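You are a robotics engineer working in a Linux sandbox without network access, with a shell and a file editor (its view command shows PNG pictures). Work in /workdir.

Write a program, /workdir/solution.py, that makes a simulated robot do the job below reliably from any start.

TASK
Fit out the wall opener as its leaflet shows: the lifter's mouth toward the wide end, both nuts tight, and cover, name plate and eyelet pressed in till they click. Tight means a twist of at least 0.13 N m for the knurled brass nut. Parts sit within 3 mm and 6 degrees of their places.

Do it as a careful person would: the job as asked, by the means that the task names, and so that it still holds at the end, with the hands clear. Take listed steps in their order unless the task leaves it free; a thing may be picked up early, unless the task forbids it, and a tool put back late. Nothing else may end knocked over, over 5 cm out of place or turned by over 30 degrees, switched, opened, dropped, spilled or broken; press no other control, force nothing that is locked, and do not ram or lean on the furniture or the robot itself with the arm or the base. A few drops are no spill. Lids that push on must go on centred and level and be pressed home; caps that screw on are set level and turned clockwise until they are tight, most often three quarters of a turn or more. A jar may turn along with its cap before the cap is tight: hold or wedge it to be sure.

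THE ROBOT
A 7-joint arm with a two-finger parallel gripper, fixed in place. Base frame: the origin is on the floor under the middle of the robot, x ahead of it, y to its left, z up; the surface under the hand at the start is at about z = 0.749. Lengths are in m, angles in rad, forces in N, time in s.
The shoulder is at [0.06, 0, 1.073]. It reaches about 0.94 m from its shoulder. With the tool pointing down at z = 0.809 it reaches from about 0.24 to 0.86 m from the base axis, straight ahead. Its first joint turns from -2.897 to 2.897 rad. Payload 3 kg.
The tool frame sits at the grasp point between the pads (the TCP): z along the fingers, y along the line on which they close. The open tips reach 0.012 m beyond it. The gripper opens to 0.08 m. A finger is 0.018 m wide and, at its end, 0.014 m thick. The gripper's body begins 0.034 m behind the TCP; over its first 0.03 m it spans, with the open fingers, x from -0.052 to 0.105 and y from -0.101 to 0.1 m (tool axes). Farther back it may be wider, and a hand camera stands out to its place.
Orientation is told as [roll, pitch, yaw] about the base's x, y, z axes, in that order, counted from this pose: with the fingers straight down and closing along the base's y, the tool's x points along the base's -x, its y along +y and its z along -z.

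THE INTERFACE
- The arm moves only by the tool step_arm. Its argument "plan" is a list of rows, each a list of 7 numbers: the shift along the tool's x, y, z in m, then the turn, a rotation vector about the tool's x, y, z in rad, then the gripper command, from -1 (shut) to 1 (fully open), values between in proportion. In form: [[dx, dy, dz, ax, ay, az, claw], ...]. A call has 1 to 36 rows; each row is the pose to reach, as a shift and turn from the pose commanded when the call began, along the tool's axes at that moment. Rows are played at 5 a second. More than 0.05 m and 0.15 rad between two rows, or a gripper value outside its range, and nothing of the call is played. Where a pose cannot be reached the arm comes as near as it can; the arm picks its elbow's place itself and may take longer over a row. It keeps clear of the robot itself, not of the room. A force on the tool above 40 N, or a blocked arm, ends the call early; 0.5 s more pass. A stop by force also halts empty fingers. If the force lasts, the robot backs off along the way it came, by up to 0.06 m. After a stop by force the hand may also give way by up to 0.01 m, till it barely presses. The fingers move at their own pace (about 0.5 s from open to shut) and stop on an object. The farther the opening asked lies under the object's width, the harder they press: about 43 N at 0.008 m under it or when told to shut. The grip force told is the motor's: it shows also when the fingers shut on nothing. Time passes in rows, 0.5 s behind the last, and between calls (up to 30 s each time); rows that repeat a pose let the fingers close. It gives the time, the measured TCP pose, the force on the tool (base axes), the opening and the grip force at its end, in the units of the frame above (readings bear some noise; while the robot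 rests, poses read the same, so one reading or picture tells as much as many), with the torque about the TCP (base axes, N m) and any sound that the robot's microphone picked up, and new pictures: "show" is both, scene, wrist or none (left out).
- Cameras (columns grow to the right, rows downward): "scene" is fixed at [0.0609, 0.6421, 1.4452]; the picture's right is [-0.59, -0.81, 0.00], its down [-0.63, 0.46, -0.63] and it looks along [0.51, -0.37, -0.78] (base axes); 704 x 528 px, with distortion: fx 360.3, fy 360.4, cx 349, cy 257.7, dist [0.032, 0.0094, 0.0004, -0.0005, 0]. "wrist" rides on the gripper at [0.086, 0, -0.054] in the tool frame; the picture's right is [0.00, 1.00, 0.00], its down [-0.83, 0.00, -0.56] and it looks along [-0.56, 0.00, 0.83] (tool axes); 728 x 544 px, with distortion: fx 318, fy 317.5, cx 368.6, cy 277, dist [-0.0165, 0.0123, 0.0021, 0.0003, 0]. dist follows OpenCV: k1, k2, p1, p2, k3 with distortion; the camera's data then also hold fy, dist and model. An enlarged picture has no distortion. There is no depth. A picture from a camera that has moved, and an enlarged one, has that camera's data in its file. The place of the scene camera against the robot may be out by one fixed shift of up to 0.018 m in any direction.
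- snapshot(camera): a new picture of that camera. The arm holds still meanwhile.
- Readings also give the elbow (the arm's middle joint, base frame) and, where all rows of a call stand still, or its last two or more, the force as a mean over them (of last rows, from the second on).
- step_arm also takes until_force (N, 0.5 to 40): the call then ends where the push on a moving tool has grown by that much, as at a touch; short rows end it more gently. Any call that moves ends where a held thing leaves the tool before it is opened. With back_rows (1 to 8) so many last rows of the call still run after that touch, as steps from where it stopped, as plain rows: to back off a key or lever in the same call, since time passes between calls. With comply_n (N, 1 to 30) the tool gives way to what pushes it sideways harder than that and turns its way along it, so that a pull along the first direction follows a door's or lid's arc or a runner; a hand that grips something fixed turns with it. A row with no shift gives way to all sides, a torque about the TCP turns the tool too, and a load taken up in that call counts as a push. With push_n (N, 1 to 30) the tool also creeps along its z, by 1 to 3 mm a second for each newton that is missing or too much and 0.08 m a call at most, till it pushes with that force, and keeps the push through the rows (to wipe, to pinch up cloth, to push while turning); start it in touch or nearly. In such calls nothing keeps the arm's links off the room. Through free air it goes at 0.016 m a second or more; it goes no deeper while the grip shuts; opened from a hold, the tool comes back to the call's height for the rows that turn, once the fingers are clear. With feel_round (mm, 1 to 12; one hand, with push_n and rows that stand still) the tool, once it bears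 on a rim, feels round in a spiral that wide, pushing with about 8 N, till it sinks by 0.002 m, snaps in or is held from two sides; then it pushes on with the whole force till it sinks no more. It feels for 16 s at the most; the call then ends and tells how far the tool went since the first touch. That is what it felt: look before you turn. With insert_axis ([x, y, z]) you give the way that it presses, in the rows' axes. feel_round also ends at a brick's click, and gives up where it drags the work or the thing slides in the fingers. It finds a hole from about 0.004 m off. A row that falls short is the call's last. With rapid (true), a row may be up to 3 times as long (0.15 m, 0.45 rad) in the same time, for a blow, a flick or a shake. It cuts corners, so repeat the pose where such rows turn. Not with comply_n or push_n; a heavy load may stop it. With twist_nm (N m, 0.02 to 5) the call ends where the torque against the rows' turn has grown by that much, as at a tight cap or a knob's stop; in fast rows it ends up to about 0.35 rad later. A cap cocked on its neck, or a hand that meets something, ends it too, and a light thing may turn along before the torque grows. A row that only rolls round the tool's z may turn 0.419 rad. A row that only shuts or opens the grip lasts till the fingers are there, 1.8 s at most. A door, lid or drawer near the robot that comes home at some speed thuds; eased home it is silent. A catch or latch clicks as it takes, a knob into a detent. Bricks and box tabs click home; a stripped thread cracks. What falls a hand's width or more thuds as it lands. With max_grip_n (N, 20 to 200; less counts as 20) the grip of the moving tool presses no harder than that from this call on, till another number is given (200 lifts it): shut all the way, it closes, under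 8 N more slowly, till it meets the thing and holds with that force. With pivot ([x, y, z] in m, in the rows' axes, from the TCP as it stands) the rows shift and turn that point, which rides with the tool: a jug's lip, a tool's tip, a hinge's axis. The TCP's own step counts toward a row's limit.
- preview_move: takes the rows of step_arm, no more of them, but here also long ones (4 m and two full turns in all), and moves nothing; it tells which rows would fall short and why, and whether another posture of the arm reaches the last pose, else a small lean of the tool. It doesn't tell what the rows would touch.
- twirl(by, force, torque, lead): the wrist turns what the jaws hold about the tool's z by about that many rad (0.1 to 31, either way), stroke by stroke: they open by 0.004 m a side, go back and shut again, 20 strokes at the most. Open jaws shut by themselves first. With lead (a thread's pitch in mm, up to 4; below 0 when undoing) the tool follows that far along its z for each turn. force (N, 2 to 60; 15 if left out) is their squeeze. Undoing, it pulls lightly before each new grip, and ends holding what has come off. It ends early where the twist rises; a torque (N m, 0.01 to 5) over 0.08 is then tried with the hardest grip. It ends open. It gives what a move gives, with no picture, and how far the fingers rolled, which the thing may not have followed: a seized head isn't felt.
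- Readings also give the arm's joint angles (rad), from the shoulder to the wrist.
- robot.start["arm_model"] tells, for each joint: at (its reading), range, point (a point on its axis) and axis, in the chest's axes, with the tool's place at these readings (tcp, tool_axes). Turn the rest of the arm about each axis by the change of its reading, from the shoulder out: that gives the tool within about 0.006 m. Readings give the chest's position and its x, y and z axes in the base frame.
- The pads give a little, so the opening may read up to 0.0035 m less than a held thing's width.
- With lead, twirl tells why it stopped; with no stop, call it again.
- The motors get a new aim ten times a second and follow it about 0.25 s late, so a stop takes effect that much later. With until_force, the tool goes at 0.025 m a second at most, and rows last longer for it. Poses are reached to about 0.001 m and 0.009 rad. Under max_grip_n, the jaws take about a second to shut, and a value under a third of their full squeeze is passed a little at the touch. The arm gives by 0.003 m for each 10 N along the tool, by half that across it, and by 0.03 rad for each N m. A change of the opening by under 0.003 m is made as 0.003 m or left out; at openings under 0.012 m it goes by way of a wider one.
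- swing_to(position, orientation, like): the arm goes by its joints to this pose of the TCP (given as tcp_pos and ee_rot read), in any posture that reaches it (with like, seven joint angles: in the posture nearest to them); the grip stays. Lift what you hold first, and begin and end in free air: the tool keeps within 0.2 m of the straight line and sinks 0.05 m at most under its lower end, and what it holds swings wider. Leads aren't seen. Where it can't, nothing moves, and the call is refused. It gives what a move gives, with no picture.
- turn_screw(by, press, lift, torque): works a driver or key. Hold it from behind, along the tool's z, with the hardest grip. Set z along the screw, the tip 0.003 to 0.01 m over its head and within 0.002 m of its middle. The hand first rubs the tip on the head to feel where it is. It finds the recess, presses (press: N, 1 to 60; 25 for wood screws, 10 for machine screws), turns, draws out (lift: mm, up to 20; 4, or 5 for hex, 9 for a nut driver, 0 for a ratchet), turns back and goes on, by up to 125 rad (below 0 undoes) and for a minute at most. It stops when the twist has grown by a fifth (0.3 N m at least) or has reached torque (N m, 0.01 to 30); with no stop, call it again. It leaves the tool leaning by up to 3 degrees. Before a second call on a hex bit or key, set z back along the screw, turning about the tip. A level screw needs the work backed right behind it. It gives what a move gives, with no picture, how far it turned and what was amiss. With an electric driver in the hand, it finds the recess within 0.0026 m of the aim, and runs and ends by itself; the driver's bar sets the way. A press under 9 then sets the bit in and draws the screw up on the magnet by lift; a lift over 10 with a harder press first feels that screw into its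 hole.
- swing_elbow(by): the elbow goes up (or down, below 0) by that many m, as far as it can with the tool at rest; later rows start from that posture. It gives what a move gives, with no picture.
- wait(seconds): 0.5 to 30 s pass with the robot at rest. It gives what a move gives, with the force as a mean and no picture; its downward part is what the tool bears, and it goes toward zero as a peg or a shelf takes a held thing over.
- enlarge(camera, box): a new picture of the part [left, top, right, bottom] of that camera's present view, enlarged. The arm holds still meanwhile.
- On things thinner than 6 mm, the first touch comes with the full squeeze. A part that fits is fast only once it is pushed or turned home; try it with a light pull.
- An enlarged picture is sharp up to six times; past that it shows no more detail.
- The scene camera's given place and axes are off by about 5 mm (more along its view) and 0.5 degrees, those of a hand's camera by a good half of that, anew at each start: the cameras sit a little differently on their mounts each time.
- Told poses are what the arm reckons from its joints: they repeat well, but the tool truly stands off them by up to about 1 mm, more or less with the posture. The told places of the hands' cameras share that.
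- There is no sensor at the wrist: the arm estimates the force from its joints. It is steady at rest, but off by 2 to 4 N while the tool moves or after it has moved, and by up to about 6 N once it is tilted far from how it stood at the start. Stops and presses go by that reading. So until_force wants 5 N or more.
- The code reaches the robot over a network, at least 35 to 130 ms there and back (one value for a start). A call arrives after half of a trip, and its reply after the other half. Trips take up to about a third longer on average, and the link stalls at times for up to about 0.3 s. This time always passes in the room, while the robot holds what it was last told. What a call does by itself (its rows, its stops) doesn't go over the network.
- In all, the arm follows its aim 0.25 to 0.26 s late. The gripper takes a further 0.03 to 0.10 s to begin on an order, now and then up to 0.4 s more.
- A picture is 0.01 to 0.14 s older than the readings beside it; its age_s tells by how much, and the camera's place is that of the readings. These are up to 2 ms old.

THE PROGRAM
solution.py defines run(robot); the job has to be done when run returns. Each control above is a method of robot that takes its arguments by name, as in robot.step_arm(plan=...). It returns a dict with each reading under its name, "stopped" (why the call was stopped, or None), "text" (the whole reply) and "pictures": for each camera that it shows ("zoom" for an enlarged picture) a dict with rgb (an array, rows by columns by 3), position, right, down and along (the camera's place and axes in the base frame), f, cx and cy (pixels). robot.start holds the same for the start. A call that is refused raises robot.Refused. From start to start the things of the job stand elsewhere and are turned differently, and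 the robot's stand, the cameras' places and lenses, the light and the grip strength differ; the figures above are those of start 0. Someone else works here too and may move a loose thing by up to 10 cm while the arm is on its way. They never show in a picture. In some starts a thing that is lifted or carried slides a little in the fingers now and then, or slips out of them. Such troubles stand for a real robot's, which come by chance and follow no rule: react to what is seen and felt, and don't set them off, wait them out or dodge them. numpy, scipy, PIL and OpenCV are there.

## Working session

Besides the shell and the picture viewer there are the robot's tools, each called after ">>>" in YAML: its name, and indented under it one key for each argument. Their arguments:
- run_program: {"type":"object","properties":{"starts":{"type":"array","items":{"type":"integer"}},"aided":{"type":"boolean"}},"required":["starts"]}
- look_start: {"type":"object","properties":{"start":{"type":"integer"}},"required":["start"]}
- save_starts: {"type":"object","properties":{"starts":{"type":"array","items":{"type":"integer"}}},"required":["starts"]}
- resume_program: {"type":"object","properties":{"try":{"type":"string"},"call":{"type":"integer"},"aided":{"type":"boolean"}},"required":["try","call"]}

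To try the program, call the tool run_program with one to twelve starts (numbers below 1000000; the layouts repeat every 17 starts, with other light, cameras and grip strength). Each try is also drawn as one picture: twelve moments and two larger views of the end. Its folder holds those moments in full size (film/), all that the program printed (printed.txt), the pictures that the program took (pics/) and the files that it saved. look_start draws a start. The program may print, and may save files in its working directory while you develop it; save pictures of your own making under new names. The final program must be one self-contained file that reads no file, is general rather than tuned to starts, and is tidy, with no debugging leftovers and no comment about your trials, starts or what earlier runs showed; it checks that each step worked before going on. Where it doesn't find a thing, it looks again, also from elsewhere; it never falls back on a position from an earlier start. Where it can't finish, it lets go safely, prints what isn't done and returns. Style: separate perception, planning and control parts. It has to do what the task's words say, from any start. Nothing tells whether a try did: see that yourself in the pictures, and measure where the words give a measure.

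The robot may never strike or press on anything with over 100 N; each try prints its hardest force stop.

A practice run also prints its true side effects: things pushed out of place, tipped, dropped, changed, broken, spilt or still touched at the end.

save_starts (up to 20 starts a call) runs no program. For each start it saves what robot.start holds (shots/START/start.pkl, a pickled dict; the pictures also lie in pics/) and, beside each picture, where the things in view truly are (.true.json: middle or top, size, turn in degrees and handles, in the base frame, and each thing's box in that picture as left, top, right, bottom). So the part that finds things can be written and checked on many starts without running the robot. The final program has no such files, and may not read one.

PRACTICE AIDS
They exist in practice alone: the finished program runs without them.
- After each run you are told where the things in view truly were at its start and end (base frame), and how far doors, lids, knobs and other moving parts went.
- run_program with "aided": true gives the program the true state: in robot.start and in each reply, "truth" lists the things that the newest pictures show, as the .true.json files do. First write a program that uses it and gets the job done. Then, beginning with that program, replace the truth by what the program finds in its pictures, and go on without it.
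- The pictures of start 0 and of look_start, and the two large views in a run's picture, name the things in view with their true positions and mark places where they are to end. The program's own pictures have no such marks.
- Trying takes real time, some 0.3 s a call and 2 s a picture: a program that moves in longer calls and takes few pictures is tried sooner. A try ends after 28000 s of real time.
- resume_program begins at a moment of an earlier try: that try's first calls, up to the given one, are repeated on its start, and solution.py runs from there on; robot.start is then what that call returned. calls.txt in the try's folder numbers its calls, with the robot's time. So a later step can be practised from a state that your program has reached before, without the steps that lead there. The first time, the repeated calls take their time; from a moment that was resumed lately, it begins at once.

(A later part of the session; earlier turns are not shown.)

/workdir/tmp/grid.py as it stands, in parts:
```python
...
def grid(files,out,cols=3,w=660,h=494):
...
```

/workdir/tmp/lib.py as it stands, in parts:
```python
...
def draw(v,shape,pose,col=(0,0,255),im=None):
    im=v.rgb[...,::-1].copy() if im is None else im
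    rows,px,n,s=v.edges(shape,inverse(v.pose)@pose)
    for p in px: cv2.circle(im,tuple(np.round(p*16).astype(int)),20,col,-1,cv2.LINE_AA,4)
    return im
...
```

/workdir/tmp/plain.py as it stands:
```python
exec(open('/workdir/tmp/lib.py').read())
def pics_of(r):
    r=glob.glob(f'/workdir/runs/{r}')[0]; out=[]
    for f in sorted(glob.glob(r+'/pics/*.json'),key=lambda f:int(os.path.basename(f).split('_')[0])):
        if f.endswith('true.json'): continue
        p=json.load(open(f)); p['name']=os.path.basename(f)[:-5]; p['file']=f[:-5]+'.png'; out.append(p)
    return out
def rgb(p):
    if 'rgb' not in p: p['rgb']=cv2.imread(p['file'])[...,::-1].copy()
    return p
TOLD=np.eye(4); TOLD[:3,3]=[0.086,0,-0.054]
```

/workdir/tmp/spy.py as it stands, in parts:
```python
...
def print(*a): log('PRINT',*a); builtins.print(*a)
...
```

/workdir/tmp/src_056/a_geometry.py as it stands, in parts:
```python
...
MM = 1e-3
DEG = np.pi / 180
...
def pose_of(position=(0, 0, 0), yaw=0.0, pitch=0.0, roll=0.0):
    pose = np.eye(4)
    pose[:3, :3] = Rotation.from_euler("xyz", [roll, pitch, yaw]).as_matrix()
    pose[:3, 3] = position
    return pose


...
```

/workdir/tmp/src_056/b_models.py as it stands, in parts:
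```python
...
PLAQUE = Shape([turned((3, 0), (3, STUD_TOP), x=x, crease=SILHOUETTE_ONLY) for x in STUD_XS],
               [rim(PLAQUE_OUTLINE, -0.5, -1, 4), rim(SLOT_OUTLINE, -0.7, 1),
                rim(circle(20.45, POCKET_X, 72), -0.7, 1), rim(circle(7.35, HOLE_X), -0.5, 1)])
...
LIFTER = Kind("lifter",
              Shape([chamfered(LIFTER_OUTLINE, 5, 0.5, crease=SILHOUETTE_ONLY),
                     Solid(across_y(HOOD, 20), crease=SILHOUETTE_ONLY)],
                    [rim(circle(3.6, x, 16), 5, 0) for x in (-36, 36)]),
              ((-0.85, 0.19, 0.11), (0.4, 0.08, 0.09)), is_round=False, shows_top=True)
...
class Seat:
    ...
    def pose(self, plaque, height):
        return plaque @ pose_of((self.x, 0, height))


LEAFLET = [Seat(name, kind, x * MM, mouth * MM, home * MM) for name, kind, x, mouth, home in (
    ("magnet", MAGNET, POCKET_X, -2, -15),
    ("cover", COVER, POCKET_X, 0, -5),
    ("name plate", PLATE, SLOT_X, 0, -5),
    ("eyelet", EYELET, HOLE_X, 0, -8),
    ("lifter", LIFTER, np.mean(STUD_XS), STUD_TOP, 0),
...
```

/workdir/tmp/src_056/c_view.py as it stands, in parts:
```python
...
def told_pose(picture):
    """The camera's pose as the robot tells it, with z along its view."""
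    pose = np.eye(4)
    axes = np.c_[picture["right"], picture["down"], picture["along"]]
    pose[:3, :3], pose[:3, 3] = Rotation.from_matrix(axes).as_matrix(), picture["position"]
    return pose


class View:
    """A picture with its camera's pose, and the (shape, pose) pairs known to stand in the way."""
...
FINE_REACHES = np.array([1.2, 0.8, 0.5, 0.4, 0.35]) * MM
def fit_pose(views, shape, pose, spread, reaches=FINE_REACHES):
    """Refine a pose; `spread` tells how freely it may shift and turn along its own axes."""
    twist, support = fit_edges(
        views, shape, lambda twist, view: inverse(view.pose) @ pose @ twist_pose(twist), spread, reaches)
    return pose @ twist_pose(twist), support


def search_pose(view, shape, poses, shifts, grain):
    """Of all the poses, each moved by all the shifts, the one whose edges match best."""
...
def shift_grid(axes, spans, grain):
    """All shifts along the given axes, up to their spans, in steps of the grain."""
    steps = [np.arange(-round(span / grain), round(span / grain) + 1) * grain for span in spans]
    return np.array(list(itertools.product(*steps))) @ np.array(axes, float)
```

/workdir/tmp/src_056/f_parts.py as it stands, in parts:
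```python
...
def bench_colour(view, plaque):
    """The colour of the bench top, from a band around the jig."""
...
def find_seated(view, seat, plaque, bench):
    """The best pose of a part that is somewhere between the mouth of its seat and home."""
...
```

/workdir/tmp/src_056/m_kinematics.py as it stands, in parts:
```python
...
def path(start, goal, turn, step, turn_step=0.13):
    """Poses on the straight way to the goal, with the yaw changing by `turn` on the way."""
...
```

```bash
cd /workdir; cat src/c_view.py src/f_parts.py
```

```text
# ======================================================================================
# Perception: pictures and model fitting
# ======================================================================================

def told_pose(picture):
    """The camera's pose as the robot tells it, with z along its view."""
    pose = np.eye(4)
    axes = np.c_[picture["right"], picture["down"], picture["along"]]
    pose[:3, :3], pose[:3, 3] = Rotation.from_matrix(axes).as_matrix(), picture["position"]
    return pose


class View:
    """A picture with its camera's pose, and the (shape, pose) pairs known to stand in the way."""

    def __init__(self, picture, pose, blockers=()):
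        self.rgb = np.ascontiguousarray(picture["rgb"])
        self.focal = np.array([picture["f"], picture.get("fy", picture["f"])])
        self.centre = np.array([picture["cx"], picture["cy"]])
        self.distortion = picture.get("dist")
        self.pose = pose
        self.blockers = list(blockers)
        self.smooth = cv2.GaussianBlur(self.rgb.astype(np.float32), (0, 0), 0.8)
        self.field = functools.lru_cache(2)(functools.partial(edge_field, self.rgb))

    def pixels(self, local):
        """Pixels of points given in the camera's frame."""
        xy = local[..., :2] / np.maximum(local[..., 2:], 1e-3)
        if self.distortion is not None:
            k1, k2, p1, p2, k3 = self.distortion
            x, y = np.clip(xy[..., 0], -2.5, 2.5), np.clip(xy[..., 1], -2.5, 2.5)
            r = x * x + y * y
            gain = 1 + r * (k1 + r * (k2 + r * k3))
            xy = np.stack([x * gain + 2 * p1 * x * y + p2 * (r + 2 * x * x),
                           y * gain + 2 * p2 * x * y + p1 * (r + 2 * y * y)], -1)
        return self.centre + self.focal * xy

    def project(self, points):
        return self.pixels(apply(inverse(self.pose), points))

    def inside(self, pixels, border=2):
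        size = np.array(self.rgb.shape[1::-1])
        return ((pixels >= border) & (pixels < size - 1 - border)).all(-1)

    def blocked(self, points):
        eye = self.pose[:3, 3]
        hidden = np.zeros(len(points), bool)
        for shape, pose in self.blockers:
            back = inverse(pose)
            hidden |= shape.hides(apply(back, points), apply(back, eye), 0.6 * MM)
        return hidden

    def edges(self, shape, local):
        """The visible edge rows of a shape whose pose in the camera's frame is `local`,
        with their pixels, their normals in the picture and the size of a pixel there."""
        rows = shape.edges(inverse(local)[:3, 3])
        points = apply(local, rows[:, :3])
        pixels = self.pixels(points)
        ahead = self.pixels(apply(local, rows[:, :3] + 0.1 * MM * rows[:, 3:6])) - pixels
        keep = self.inside(pixels) & ~self.blocked(apply(self.pose, points))
        keep &= np.linalg.norm(ahead, axis=1) > 0.025 * MM * self.focal[0] / points[:, 2]
        normals = unit(np.c_[-ahead[:, 1], ahead[:, 0]])
        return rows[keep], pixels[keep], normals[keep], points[keep, 2] / self.focal[0]


def sample(image, pixels):
    grid = np.asarray(pixels, np.float32)
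    return cv2.remap(image, grid[..., 0], grid[..., 1], cv2.INTER_LINEAR,
                     borderMode=cv2.BORDER_REPLICATE)


def edge_field(image, sigma, knee=0.035):
    """Per pixel, the doubled direction of the colour edge there, with a length from 0 to 1."""
    levels = cv2.GaussianBlur(np.log(image.astype(np.float32) + 20), (0, 0), sigma)
    gx = cv2.Sobel(levels, cv2.CV_32F, 1, 0, scale=sigma / 8)
    gy = cv2.Sobel(levels, cv2.CV_32F, 0, 1, scale=sigma / 8)
    xx, yy, xy = (gx * gx).mean(2), (gy * gy).mean(2), (gx * gy).mean(2)
    return np.dstack([xx - yy, 2 * xy]) / (xx + yy + knee ** 2)[..., None]


def doubled(normals):
    return np.c_[normals[:, 0] ** 2 - normals[:, 1] ** 2, 2 * normals[:, 0] * normals[:, 1]]


def find_edges(view, pixels, normals, polarity, reach):
    """The offset in pixels of the best edge along each normal, and whether there is one."""
    offsets = np.arange(-reach - 1, reach + 2)
    lines = pixels[:, None] + normals[:, None] * offsets[:, None]
    across = np.c_[normals[:, 1], -normals[:, 0]][:, None]
    profile = np.mean([sample(view.smooth, lines + k * across) for k in range(-2, 3)], 0)
    slope = (profile[:, 2:] - profile[:, :-2]) / 2
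    strength = np.linalg.norm(slope, axis=2) * (polarity[:, None] * slope.sum(2) >= 0)
    peak = (strength[:, 1:-1] >= strength[:, :-2]) & (strength[:, 1:-1] > strength[:, 2:])
    merit = strength[:, 1:-1] * peak * np.exp(-(offsets[2:-2] / reach) ** 2)
    best = merit.argmax(1) + 1
    before, top, after = (strength[np.arange(len(best)), best + k] for k in (-1, 0, 1))
    fraction = np.clip(0.5 * (before - after) / np.minimum(before - 2 * top + after, -1e-6), -1, 1)
    return best - reach + fraction, (merit.max(1) > 0) & (top > 1.5 + 0.01 * profile.mean((1, 2)))


def fit_edges(views, shape, local_pose, spread, reaches):
    """Fit parameters so that the shape's edges lie on those of the pictures.

    local_pose(parameters, view) is the shape's pose in that camera's frame; the parameters
    are expected within `spread` of zero. Returns them and the share of edges that agree."""
    spread = np.asarray(spread, float)
    free = np.diag(spread)[spread > 0]
    scaled, support = np.zeros(len(free)), 0.0
    for reach in reaches:
        matches, expected = [], 0
        for view in views:
            rows, pixels, normals, size = view.edges(shape, local_pose(scaled @ free, view))
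            if len(rows):
                span = max(2, round(reach / np.median(size)))
                offset, found = find_edges(view, pixels, normals, rows[:, 6], span)
                target = (pixels * normals).sum(1) + offset
                matches.append((view, rows[found, :3], normals[found], target[found], size[found]))
                expected += len(rows)
        if sum(len(match[1]) for match in matches) < 8:
            return scaled @ free, 0.0

        def misses(values):
            return np.concatenate([
                ((view.pixels(apply(local_pose(values @ free, view), points)) * normals).sum(1)
                 - target) * size for view, points, normals, target, size in matches])

        noise = np.hypot(0.08 * MM, 0.25 * np.concatenate([match[4] for match in matches]))
        miss = misses(scaled)
        slopes = np.array([(misses(scaled + 0.01 * step) - miss) / 0.01
                           for step in np.eye(len(free))]).T
        change = np.zeros(len(free))
        for width in np.array([1, 0.6, 0.4, 0.3, 0.25, 0.25]) * reach:
            weight = 0.25 / noise ** 2 / (1 + ((miss + slopes @ change) / width) ** 2) ** 2
            weighted = slopes.T * weight
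            change = -np.linalg.solve(weighted @ slopes + np.eye(len(free)),
                                      weighted @ miss + scaled)
        scaled = scaled + change
        support = (np.abs(miss + slopes @ change) < 2.5 * noise).sum() / expected
    return scaled @ free, support


FINE_REACHES = np.array([1.2, 0.8, 0.5, 0.4, 0.35]) * MM


def fit_pose(views, shape, pose, spread, reaches=FINE_REACHES):
    """Refine a pose; `spread` tells how freely it may shift and turn along its own axes."""
    twist, support = fit_edges(
        views, shape, lambda twist, view: inverse(view.pose) @ pose @ twist_pose(twist), spread, reaches)
    return pose @ twist_pose(twist), support


def search_pose(view, shape, poses, shifts, grain):
    """Of all the poses, each moved by all the shifts, the one whose edges match best."""
    back = inverse(view.pose)
    depth = apply(back, poses[0][:3, 3])[2]
    field = view.field(round(max(0.8, 0.5 * grain * view.focal[0] / depth), 1))
    moves = np.float32(shifts @ back[:3, :3].T)
    best = (-1.0, poses[0])
    for pose in poses:
        rows, pixels, normals, _ = view.edges(shape, back @ pose)
        if len(rows) < 8:
            continue
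        some = slice(None, None, max(1, len(rows) // 120))
        points = np.float32(apply(back @ pose, rows[some, :3]))
        depths = points[:, 2] + moves[:, 2:]
        maps = [np.float32(pixels[some, k] - view.focal[k] * points[:, k] / points[:, 2])
                + np.float32(view.focal[k]) * (points[:, k] + moves[:, k, None]) / depths for k in (0, 1)]
        found = cv2.remap(field, *maps, cv2.INTER_LINEAR, borderMode=cv2.BORDER_CONSTANT)
        scores = found.reshape(len(moves), -1) @ np.float32(doubled(normals[some]).ravel()) / len(points)
        if scores.max() > best[0]:
            best = (scores.max(), shifted(pose, shifts[scores.argmax()]))
    return best[1], best[0]


def shift_grid(axes, spans, grain):
    """All shifts along the given axes, up to their spans, in steps of the grain."""
    steps = [np.arange(-round(span / grain), round(span / grain) + 1) * grain for span in spans]
    return np.array(list(itertools.product(*steps))) @ np.array(axes, float)



# ======================================================================================
# Perception: finding the parts
# ======================================================================================

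LIKELY = 0.36


@dataclass(eq=False)
class Sighting:
    """A part as it was seen, and how well its edges and its colour matched, each from 0 to 1."""
    kind: Kind
    pose: np.ndarray
    edges: float = 1.0
    colour: float = 1.0
    tumbled: bool = False

    @property
    def middle(self):
        return apply(self.pose, self.kind.middle)

    @property
    def score(self):
        return self.edges * self.colour

    @property
    def close_score(self):
        """The score from close by, where edges are sharp and bright metal mirrors what is near."""
        return self.edges * (1 + self.colour) / 2


def tints(rgb, bench):
    """Lightness, redness and blueness against the bench's colour, all as log ratios."""
    ratio = np.log(rgb.astype(np.float32) + 8) - np.log(bench + 8).astype(np.float32)
    return ratio - ratio[..., 1:2] * np.float32([1, 0, 1])


def likeness(kind, rgb, bench):
    """How much each colour is that of a kind of part, from 0 to 1."""
    mean, spread = np.float32(kind.colour)[:, [1, 0, 2]]
    return 1 / (1 + (((tints(rgb, bench) - mean) / spread) ** 2).sum(-1) ** 2 / 9)


def bench_colour(view, plaque):
    """The colour of the bench top, from a band around the jig."""
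    band = np.vstack([rim(JIG_OUTLINE + np.sign(JIG_OUTLINE) * width, -PLAQUE_HEIGHT / MM, 0, 5)[:, :3]
                      for width in (12, 20, 28)])
    points = apply(plaque, band)
    pixels = view.project(points)
    seen = view.inside(pixels) & ~view.blocked(points)
    return np.median(sample(view.smooth, pixels[seen][None])[0], 0) if seen.sum() > 40 else None


def ground_height(plaque, point):
    """The height of what a part at this point stands on: the plaque, its jig or the bench."""
    x, y, _ = apply(inverse(plaque), point) / MM
    for outline, height in ((PLAQUE_OUTLINE, PLAQUE_HEIGHT), (JIG_OUTLINE, JIG_HEIGHT)):
        if cv2.pointPolygonTest(np.float32(outline), (x, y), False) > 0:
            return plaque[2, 3] - PLAQUE_HEIGHT + height
    return plaque[2, 3] - PLAQUE_HEIGHT


def colour_spots(kind, image, bench, grain, count):
    """Cells of a top view at the middle of patches with the colour and the size of a part."""
    inner = kind.radius / grain + 0.5
    outer = inner + 6 * MM / grain
    steps = np.arange(-int(outer), int(outer) + 1)
    radii = np.hypot(*np.meshgrid(steps, steps))
    disc, ring = radii <= inner, (radii > inner + 2) & (radii <= outer)
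    kernel = (disc - ring * disc.sum() / ring.sum()) * grain ** 2 / kind.area
    response = cv2.filter2D(likeness(kind, image, bench), -1, np.float32(kernel))
    spots = []
    while len(spots) < count and response.max() > 0.2:
        row, column = np.unravel_index(response.argmax(), response.shape)
        spots.append((row, column))
        cv2.circle(response, (int(column), int(row)), int(inner), 0.0, -1)
    return spots


def colour_match(view, kind, pose, bench):
    """How well what is in sight of a part's outline is filled with its colour, from 0 to 1."""
    corners = apply(pose, kind.corners)
    corners = corners[~view.blocked(corners)]
    if len(corners) < 3:
        return 0.0
    outline = cv2.convexHull(np.int32(view.project(corners).round()))
    mask = cv2.fillConvexPoly(np.zeros(view.rgb.shape[:2], np.uint8), outline, 1) > 0
    return min(1.0, likeness(kind, view.smooth[mask], bench).mean() / 0.55) if mask.any() else 0.0


def match_part(view, kind, place, span, grain, bench):
    """The best pose of a part that stands within the span of a place."""
    yaws = [0.0] if kind.is_round else np.linspace(0, 2 * np.pi, 72, endpoint=False)
    poses = [pose_of(place, yaw) for yaw in yaws]
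    shifts = shift_grid(np.eye(3)[:2], [span] * 2, grain)
    pose, agreement = search_pose(view, kind.shape, poses, shifts, grain)
    spread = [3 * MM, 3 * MM, 0, 0, 0, 0 if kind.is_round else 0.1]
    reaches = np.r_[2 * grain, grain, FINE_REACHES]
    fits = [fit_pose([view], kind.shape, pose @ pose_of(yaw=yaw), spread, reaches)
            for yaw in ([0.0] if kind.is_round else [0.0, np.pi])]
    pose, support = max(fits, key=lambda fit: fit[1])
    return Sighting(kind, pose, np.sqrt(max(agreement, 0) * support), colour_match(view, kind, pose, bench))


def overlap(a, b):
    return flat_distance(a.pose, b.pose) < 0.75 * (a.kind.inner_radius + b.kind.inner_radius)


def in_full_view(view, sighting):
    corners = apply(sighting.pose, sighting.kind.corners)
    return view.inside(view.project(corners), 30).all() and not view.blocked(corners).any()


def colour_places(view, plaque, kind, bench, grain=1.5 * MM):
    """Points on the ground around the plaque where something of a part's colour and size stands."""
    plane = raised(plaque, 10 * MM - PLAQUE_HEIGHT)
    image, seen, points = top_view(view, plane, (-0.38, 0.3, -0.4, 0.16), grain)
    image[~seen] = bench
    eye, places = view.pose[:3, 3], []
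    for cell in colour_spots(kind, image, bench, grain, 5):
        spot = points[cell]
        if not view.blocked(spot[None])[0]:
            ground = ground_height(plaque, spot)
            place = spot + (eye - spot) * (ground + 0.6 * kind.height - spot[2]) / (eye[2] - spot[2])
            places.append(np.r_[place[:2], ground_height(plaque, place)])
    return places


def find_parts(view, plaque, kinds, bench):
    """Sightings of these kinds of parts standing around the plaque, the best first."""
    sightings = [match_part(view, kind, place, 0.4 * kind.radius, 1.5 * MM, bench)
                 for kind in kinds for place in colour_places(view, plaque, kind, bench)]
    kept = []
    for sighting in sorted(sightings, key=lambda sighting: -sighting.score):
        if sighting.score > LIKELY and not any(overlap(sighting, other) for other in kept):
            kept.append(sighting)
    return kept


@functools.cache
def attitudes(kind):
    """The ways in which a part may come to lie, as poses that have its middle at the origin."""
    if kind.is_round:
        turns = [pose_of(yaw=yaw, pitch=tilt) for tilt in np.linspace(0, np.pi, 15)
                 for yaw in np.linspace(0, 2 * np.pi, 1 + int(28 * np.sin(tilt)), endpoint=False)]
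    else:
        hull = ConvexHull(kind.corners)
        sides = np.diff(kind.corners[hull.simplices], axis=1)
        faces = hull.equations[np.linalg.norm(np.cross(sides[:, 0], sides[:, 1]), axis=1) > 1.5e-4, :3]
        tilted = [pose_of(yaw=yaw * DEG, pitch=tilt * DEG)[:3, 2]
                  for tilt in (14, 28, 42) for yaw in range(0, 360, 45)]
        turns = [pose_of(yaw=yaw * DEG, pitch=-np.arcsin(x), roll=np.arctan2(y, z))
                 for x, y, z in [*np.unique(-faces.round(1), axis=0), *tilted] for yaw in range(0, 360, 8)]
    return [turn @ pose_of(-kind.middle) for turn in turns if kind.shows_top or turn[2, 2] > -0.1]


def find_tumbled(views, kind, middle, bench):
    """The best pose of a part that lies in any way near a point, by views from several sides."""
    grain, span = max(1.2 * MM, kind.radius / 20), 10 * MM + 0.2 * kind.radius
    trials = [(shifted(attitude, middle), [], []) for attitude in attitudes(kind)]
    for view in views:
        shifts = shift_grid(view.pose[:3, :2].T, [span] * 2, grain)
        for pose, agreements, middles in trials:
            found, agreement = search_pose(view, kind.shape, [pose], shifts, grain)
            agreements.append(max(agreement, 0))
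            middles.append(apply(found, kind.middle))
        trials = sorted(trials, key=lambda trial: -sum(trial[1]))[:max(12, len(trials) // 3)]

    def fit(pose, agreements, middles):
        """Refine a trial; each view may be off by a little, as the camera's aim is not exact."""
        eyes = np.array([view.pose[:3, 3] for view in views])
        pose = shifted(pose, meeting_point(eyes, np.array(middles)) - middle)

        def local(values, view):
            aside = values[6:].reshape(-1, 2)[views.index(view)]
            return shifted(inverse(view.pose) @ pose @ twist_pose(values), (*aside, 0))

        spread = [3 * MM] * 3 + [0.15, 0.15, 0 if kind.is_round else 0.15] + [2 * MM] * (2 * len(views))
        reaches = np.r_[3 * MM, 2 * MM, 1.5 * MM, FINE_REACHES]
        values, support = fit_edges(views, kind.shape, local, spread, reaches)
        count = sum(len(view.edges(kind.shape, local(values, view))[0]) for view in views)
        return (support - 0.4) * count, pose @ twist_pose(values), np.sqrt(np.mean(agreements) * support)

    fits = [fit(*trial) for trial in trials[:12]]
    for merit, pose, edges in fits: log('   trial', kind.name, round(merit), round(edges, 2), apply(pose, kind.middle).round(4), pose[:3, 2].round(2), round(yaw_of(pose) / DEG))  #DEV
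    _, pose, edges = max(fits, key=lambda result: result[0])
    colour = np.mean([colour_match(view, kind, pose, bench) for view in views])
    return Sighting(kind, pose, edges, colour, tumbled=True)


def find_seated(view, seat, plaque, bench):
    """The best pose of a part that is somewhere between the mouth of its seat and home."""
    kind, grain = seat.kind, 0.7 * MM
    view.blockers.append((SLAB, raised(plaque, min(0, seat.home + kind.height - 1.3 * MM))))
    poses = [seat.pose(plaque, height) for height in np.arange(seat.home, seat.mouth + 2 * MM, grain)]
    pose, agreement = search_pose(view, kind.shape, poses, np.zeros((1, 3)), grain)
    spread = [0.4 * MM, 0.4 * MM, 2 * MM, 0.03, 0.03, 0 if kind.is_round else 0.01]
    pose, support = fit_pose([view], kind.shape, pose, spread, np.r_[2 * MM, 1.6 * MM, FINE_REACHES])
    log('seated', (twist_of(inverse(seat.pose(plaque, seat.home)) @ pose) * 1e3).round(1), round(agreement, 2), round(support, 2), round(colour_match(view, kind, pose, bench), 2))  #DEV
    return Sighting(kind, pose, np.sqrt(max(agreement, 0) * support), colour_match(view, kind, pose, bench))


def find_held(view, kind, hand, expected):
    """The pose of a part between the fingers, where it may have slid from the expected pose,
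    and the share of its edges that agree."""
    level = pose_of(hand[:3, 3], yaw_of(hand))

    def fit(pose, spread, reaches):
        def moved(twist):
            return level @ twist_pose(twist) @ inverse(level) @ pose

        twist, support = fit_edges([view], kind.shape, lambda twist, view: inverse(view.pose) @ moved(twist),
                                   spread, reaches)
        return moved(twist), support

    spin = 0 if kind.is_round else 0.01
    firm = fit(expected, [2 * MM, 1 * MM, 0.2 * MM, 0, 0, spin], np.r_[3 * MM, 2 * MM, FINE_REACHES])
    tilted = [level @ pose_of(pitch=pitch * DEG) @ inverse(level) @ expected for pitch in range(-24, 25, 6)]
    shifts = shift_grid(level[:3, [0, 2]].T, [9 * MM] * 2, 0.7 * MM)
    guess, _ = search_pose(view, kind.shape, tilted, shifts, 0.7 * MM)
    slid = fit(guess, [2 * MM, 1 * MM, 2 * MM, 0, 0.1, spin], np.r_[1.5 * MM, FINE_REACHES])
    for name, (pose, support) in (('firm', firm), ('slid', slid)):  #DEV
        log('held', name, (twist_of(inverse(level) @ pose @ inverse(expected) @ level) * 1e3).round(1), round(support, 2))  #DEV
    keep('held', kind=kind.name, expected=expected, firm=firm, slid=slid)  #DEV
    return slid if slid[1] > firm[1] + 0.08 else firm
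```

```bash
cd /workdir; grep -h "seated" runs/0{3,4,5}*/log.txt 2>/dev/null | head -5; ls runs | tail -60 | tr '\n' ' '; python - <<'E'
exec(open('tmp/plain.py').read())
def log(*a): print(*a)
P={p['name']:p for p in pics_of('057_start309')}
pl=pose_of((0.629,0.46,0.7688),-90*DEG)
w=rgb(P['189_wrist'])
col=bench_colour(View(rgb(P['013_wrist']),told_pose(P['013_wrist'])),pl); print(col)
seat=[s for s in LEAFLET if s.kind is LIFTER][0]
ims=[]
for n in ('212_zoom','219_zoom'):
    p=rgb(P[n]); v=View(p,told_pose(p))
    v.blockers.append((LIFTER.shape,seat.pose(pl,seat.home)))
    q,_=search_pose(v,PLAQUE,[pl],shift_grid(np.eye(3),[8*MM]*3,0.7*MM),0.7*MM)
    q,su=fit_pose([v],PLAQUE,q,[1.5*MM,1.5*MM,2*MM,0.01,0.01,0.01],np.r_[3*MM,2*MM,FINE_REACHES]); print(su,q[:3,3])
    v.blockers.pop()
    s=find_seated(v,seat,q,col); print(s.score,s.edges,s.colour)
    ims.append(draw(v,LIFTER.shape,s.pose))
grid(ims,'/workdir/tmp/o.png',2,728,544)
E
```

```text
seated [-0.1 -0.3  2.3 43.8 11.  -0. ] 0.39 0.53 0.14
seated [-0.1 -0.3  2.3 44.4 13.5  0. ] 0.37 0.55 0.16
seated [ 0.1 -0.1  2.2 40.1 24.1 -0. ] 0.36 0.43 0.14
seated [-0.  -0.3  0.4  4.  14.6  0. ] 0.74 0.86 1.0
seated [ 0.  -0.  -1.7 -3.7  5.   0. ] 0.16 0.15 0.54
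032_start110 033_start110 034_start110 035_start110 036_start110 037_start110 038_start25 038_start42 038_start59 038_start76 038_start8 038_start93 039_start25 040_start38 041_start121 041_start124 041_start125 041_start128 041_start129 041_start130 041_start132 041_start133 042_start119 042_start120 042_start122 042_start123 042_start126 042_start127 042_start131 042_start134 043_start122 043_start126 044_start127 050_start122 050_start127 050_start202 050_start247 050_start258 050_start263 050_start267 050_start285 051_start57 052_start80 053_start80 054_start80 055_start80 056_start212 056_start263 056_start290 056_start301 056_start302 056_start303 057_start304 057_start305 057_start306 057_start307 057_start308 057_start309 057_start310 057_start311 [145.56653 164.22917 136.93172]
0.47761194029850745 [0.62958594 0.45903188 0.77059605]
seated [ -0.2   0.6   1.2   1.4 -15.5  -3.7] 0.47 0.41 0.61
0.26766589676542035 0.4405610499821947 0.6075569
0.5217391304347826 [0.6301404  0.45934907 0.77025304]
seated [ -1.7   0.6  -0.1   4.6 -17.2  -1.7] 0.45 0.66 1.0
0.5445795769389439 0.5445795769389439 1.0
```

View /workdir/tmp/o.png

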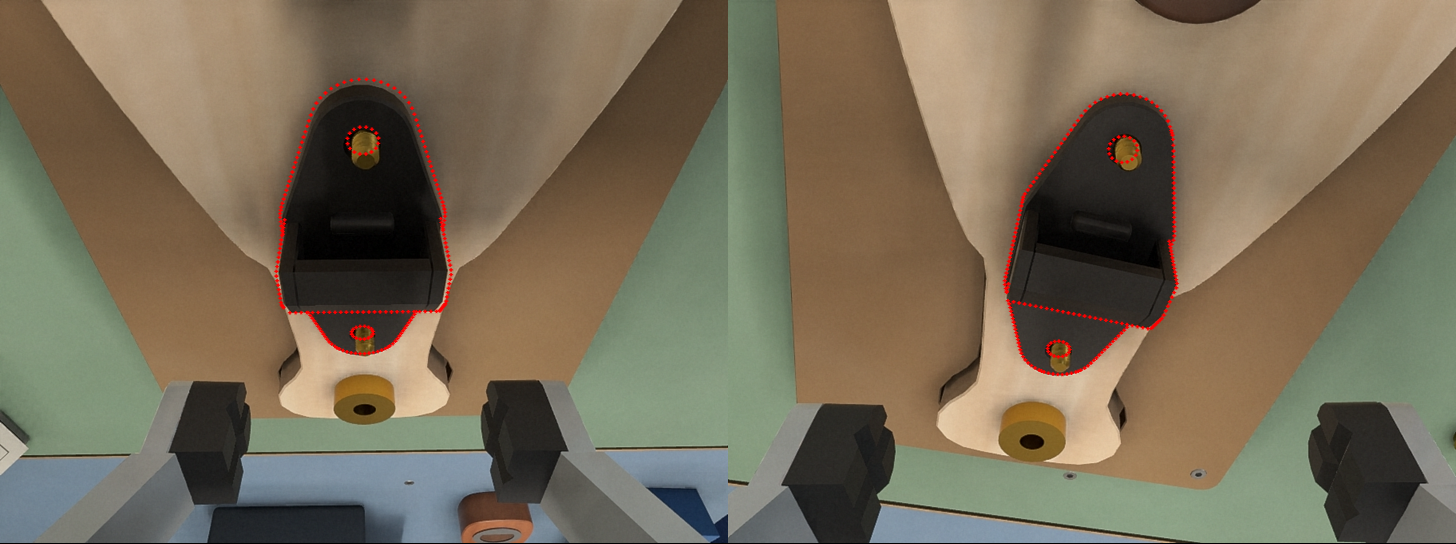

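```bash
cd /workdir; python - <<'E'
import glob,re,numpy as np,pickle,os
exec(open('tmp/lib.py').read())
rows=[]
for r in sorted(glob.glob('runs/0[2-5]*')):
    f=r+'/log.txt'
    if not os.path.exists(f): continue
    last=None
    for l in open(f):
        m=re.match(r'PLAN (?:right )?(\D+?) (True|False|Grip)',l)
        if m: last=m.group(1)
        m=re.match(r'seated \[(.*)\] (\S+) (\S+) (\S+)',l)
        if m:
            a,s,c=map(float,m.groups()[1:]); rows.append((r[5:],last,np.sqrt(max(a,0)*s),c))
print(len(rows))
import collections
for k in sorted(set(r[1] for r in rows),key=str):
    R=[r for r in rows if r[1]==k]
    sc=np.array([r[2]*r[3] for r in R])
    print(k,len(R),np.histogram(sc,[0,.1,.2,.3,.36,.45,.55,.65,1])[0])
    for r in R:
        if .13<r[2]*r[3]<.5: print('    ',r[0],round(r[2],2),r[3])
E
grep -n "colour\|Kind(" src/b_models.py
```

```text
1031
None 11 [10  0  0  0  0  0  0  1]
cover 156 [ 19  29   4   0   0   0   2 102]
     023_start1 0.34 0.46
     023_start5 0.38 0.45
     024_start18 0.35 0.48
     024_start18 0.34 0.43
     024_start18 0.38 0.52
     024_start18 0.34 0.53
     024_start26 0.38 0.4
     024_start27 0.38 0.37
     024_start30 0.38 0.49
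     027_start57 0.33 0.53
     027_start84 0.4 0.51
     028_start26 0.38 0.37
     028_start26 0.36 0.4
     028_start27 0.4 0.42
     028_start29 0.37 0.44
     028_start29 0.38 0.41
     028_start30 0.38 0.41
     028_start35 0.37 0.48
     029_start20 0.35 0.58
     029_start20 0.35 0.51
     029_start21 0.27 1.0
     029_start22 0.39 0.37
     029_start30 0.37 0.41
     029_start35 0.37 0.49
     029_start35 0.38 0.46
     029_start35 0.38 0.45
     030_start42 0.37 0.42
     030_start7 0.42 0.43
     030_start7 0.4 0.47
eyelet 88 [33  0  0  0  0  0  0 55]
first nut 174 [ 18   0   0   0   0   0   3 153]
lifter 89 [38  0  0  0  2  4 21 24]
     026_start53 0.63 0.74
     026_start64 0.52 0.75
     050_start127 0.59 0.73
magnet 188 [109   1   0   0   0   0   4  74]
name plate 144 [61  0  2  1  1  4 24 51]
     020_start13 0.61 0.56
     026_start51 0.68 0.41
     027_start64 0.61 0.41
     050_start202 0.6 0.75
second nut 181 [ 31   0   1   0   0   0   0 149]
     024_start26 0.23 0.9
54:    """A kind of part. Its colour is the mean and spread of `tints` against the bench;
58:    colour: tuple
73:MAGNET = Kind("magnet", Shape([turned((11.5, 0), (12.5, 1.1), (12.5, 8.6), (11.4, 9.8))]),
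75:COVER = Kind("cover", Shape([turned((19, 0), (19.95, 1), (19.95, 13.6), (19.45, 14.7), (18.8, 15.3),
78:PLATE = Kind("name plate", Shape([chamfered(PLATE_OUTLINE, 14, 0.7)]),
80:EYELET = Kind("eyelet", Shape([turned((7, 0), (7, 8)), turned((12, 8), (12, 16))],
83:LIFTER = Kind("lifter",
88:NUT = Kind("nut", Shape([turned((9.35, 0), (10.35, 3.2), (10.35, 15.4), (8.1, 16.7), (3, 17))],
```

```bash
cd /workdir; python - <<'E'
import glob,re,numpy as np,pickle,os
rows=[]
for r in sorted(glob.glob('runs/0[2-5]*')):
    f=r+'/log.txt'
    if not os.path.exists(f): continue
    last=None
    for l in open(f):
        m=re.match(r'PLAN (?:right )?(\D+?) (True|False|Grip)',l)
        if m: last=m.group(1)
        m=re.match(r'seated \[(.*)\] (\S+) (\S+) (\S+)',l)
        if m:
            a,s,c=map(float,m.groups()[1:]); rows.append((r[5:],last,np.sqrt(max(a,0)*s),c))
for k in sorted(set(r[1] for r in rows),key=str):
    R=[r for r in rows if r[1]==k]
    sc=np.array([r[2]*(1+r[3])/2 for r in R])
    print(k,len(R),np.histogram(sc,[0,.1,.2,.25,.3,.33,.36,.4,.45,.5,.55,.65,1])[0])
    for r,s in zip(R,sc):
        if .3<s<.5: print('    ',r[0],round(r[2],2),r[3],round(s,2))
E
```

```text
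None 11 [4 0 3 3 0 0 0 0 0 0 0 1]
cover 156 [  1  19   4  27   1   0   0   0   0   0   1 103]
     027_start84 0.4 0.51 0.3
eyelet 88 [32  1  0  0  0  0  0  0  0  0  0 55]
first nut 174 [ 11   7   0   0   0   0   0   0   0   0   3 153]
lifter 89 [38  0  0  0  0  0  0  0  1  1 22 27]
     026_start64 0.52 0.75 0.45
magnet 188 [ 9  0 37 58  0  1  1  1  3  0  4 74]
     020_start6 0.58 0.19 0.34
     022_start43 0.93 0.0 0.46
     022_start43 0.93 0.0 0.47
     022_start43 0.93 0.0 0.47
     022_start48 0.81 0.0 0.41
     022_start48 0.75 0.0 0.38
name plate 144 [50  0 11  0  0  0  0  1  2  2 23 55]
     020_start13 0.61 0.56 0.48
     026_start51 0.68 0.41 0.48
     027_start64 0.61 0.41 0.43
second nut 181 [ 30   1   1   0   0   0   0   0   0   0   0 149]
```

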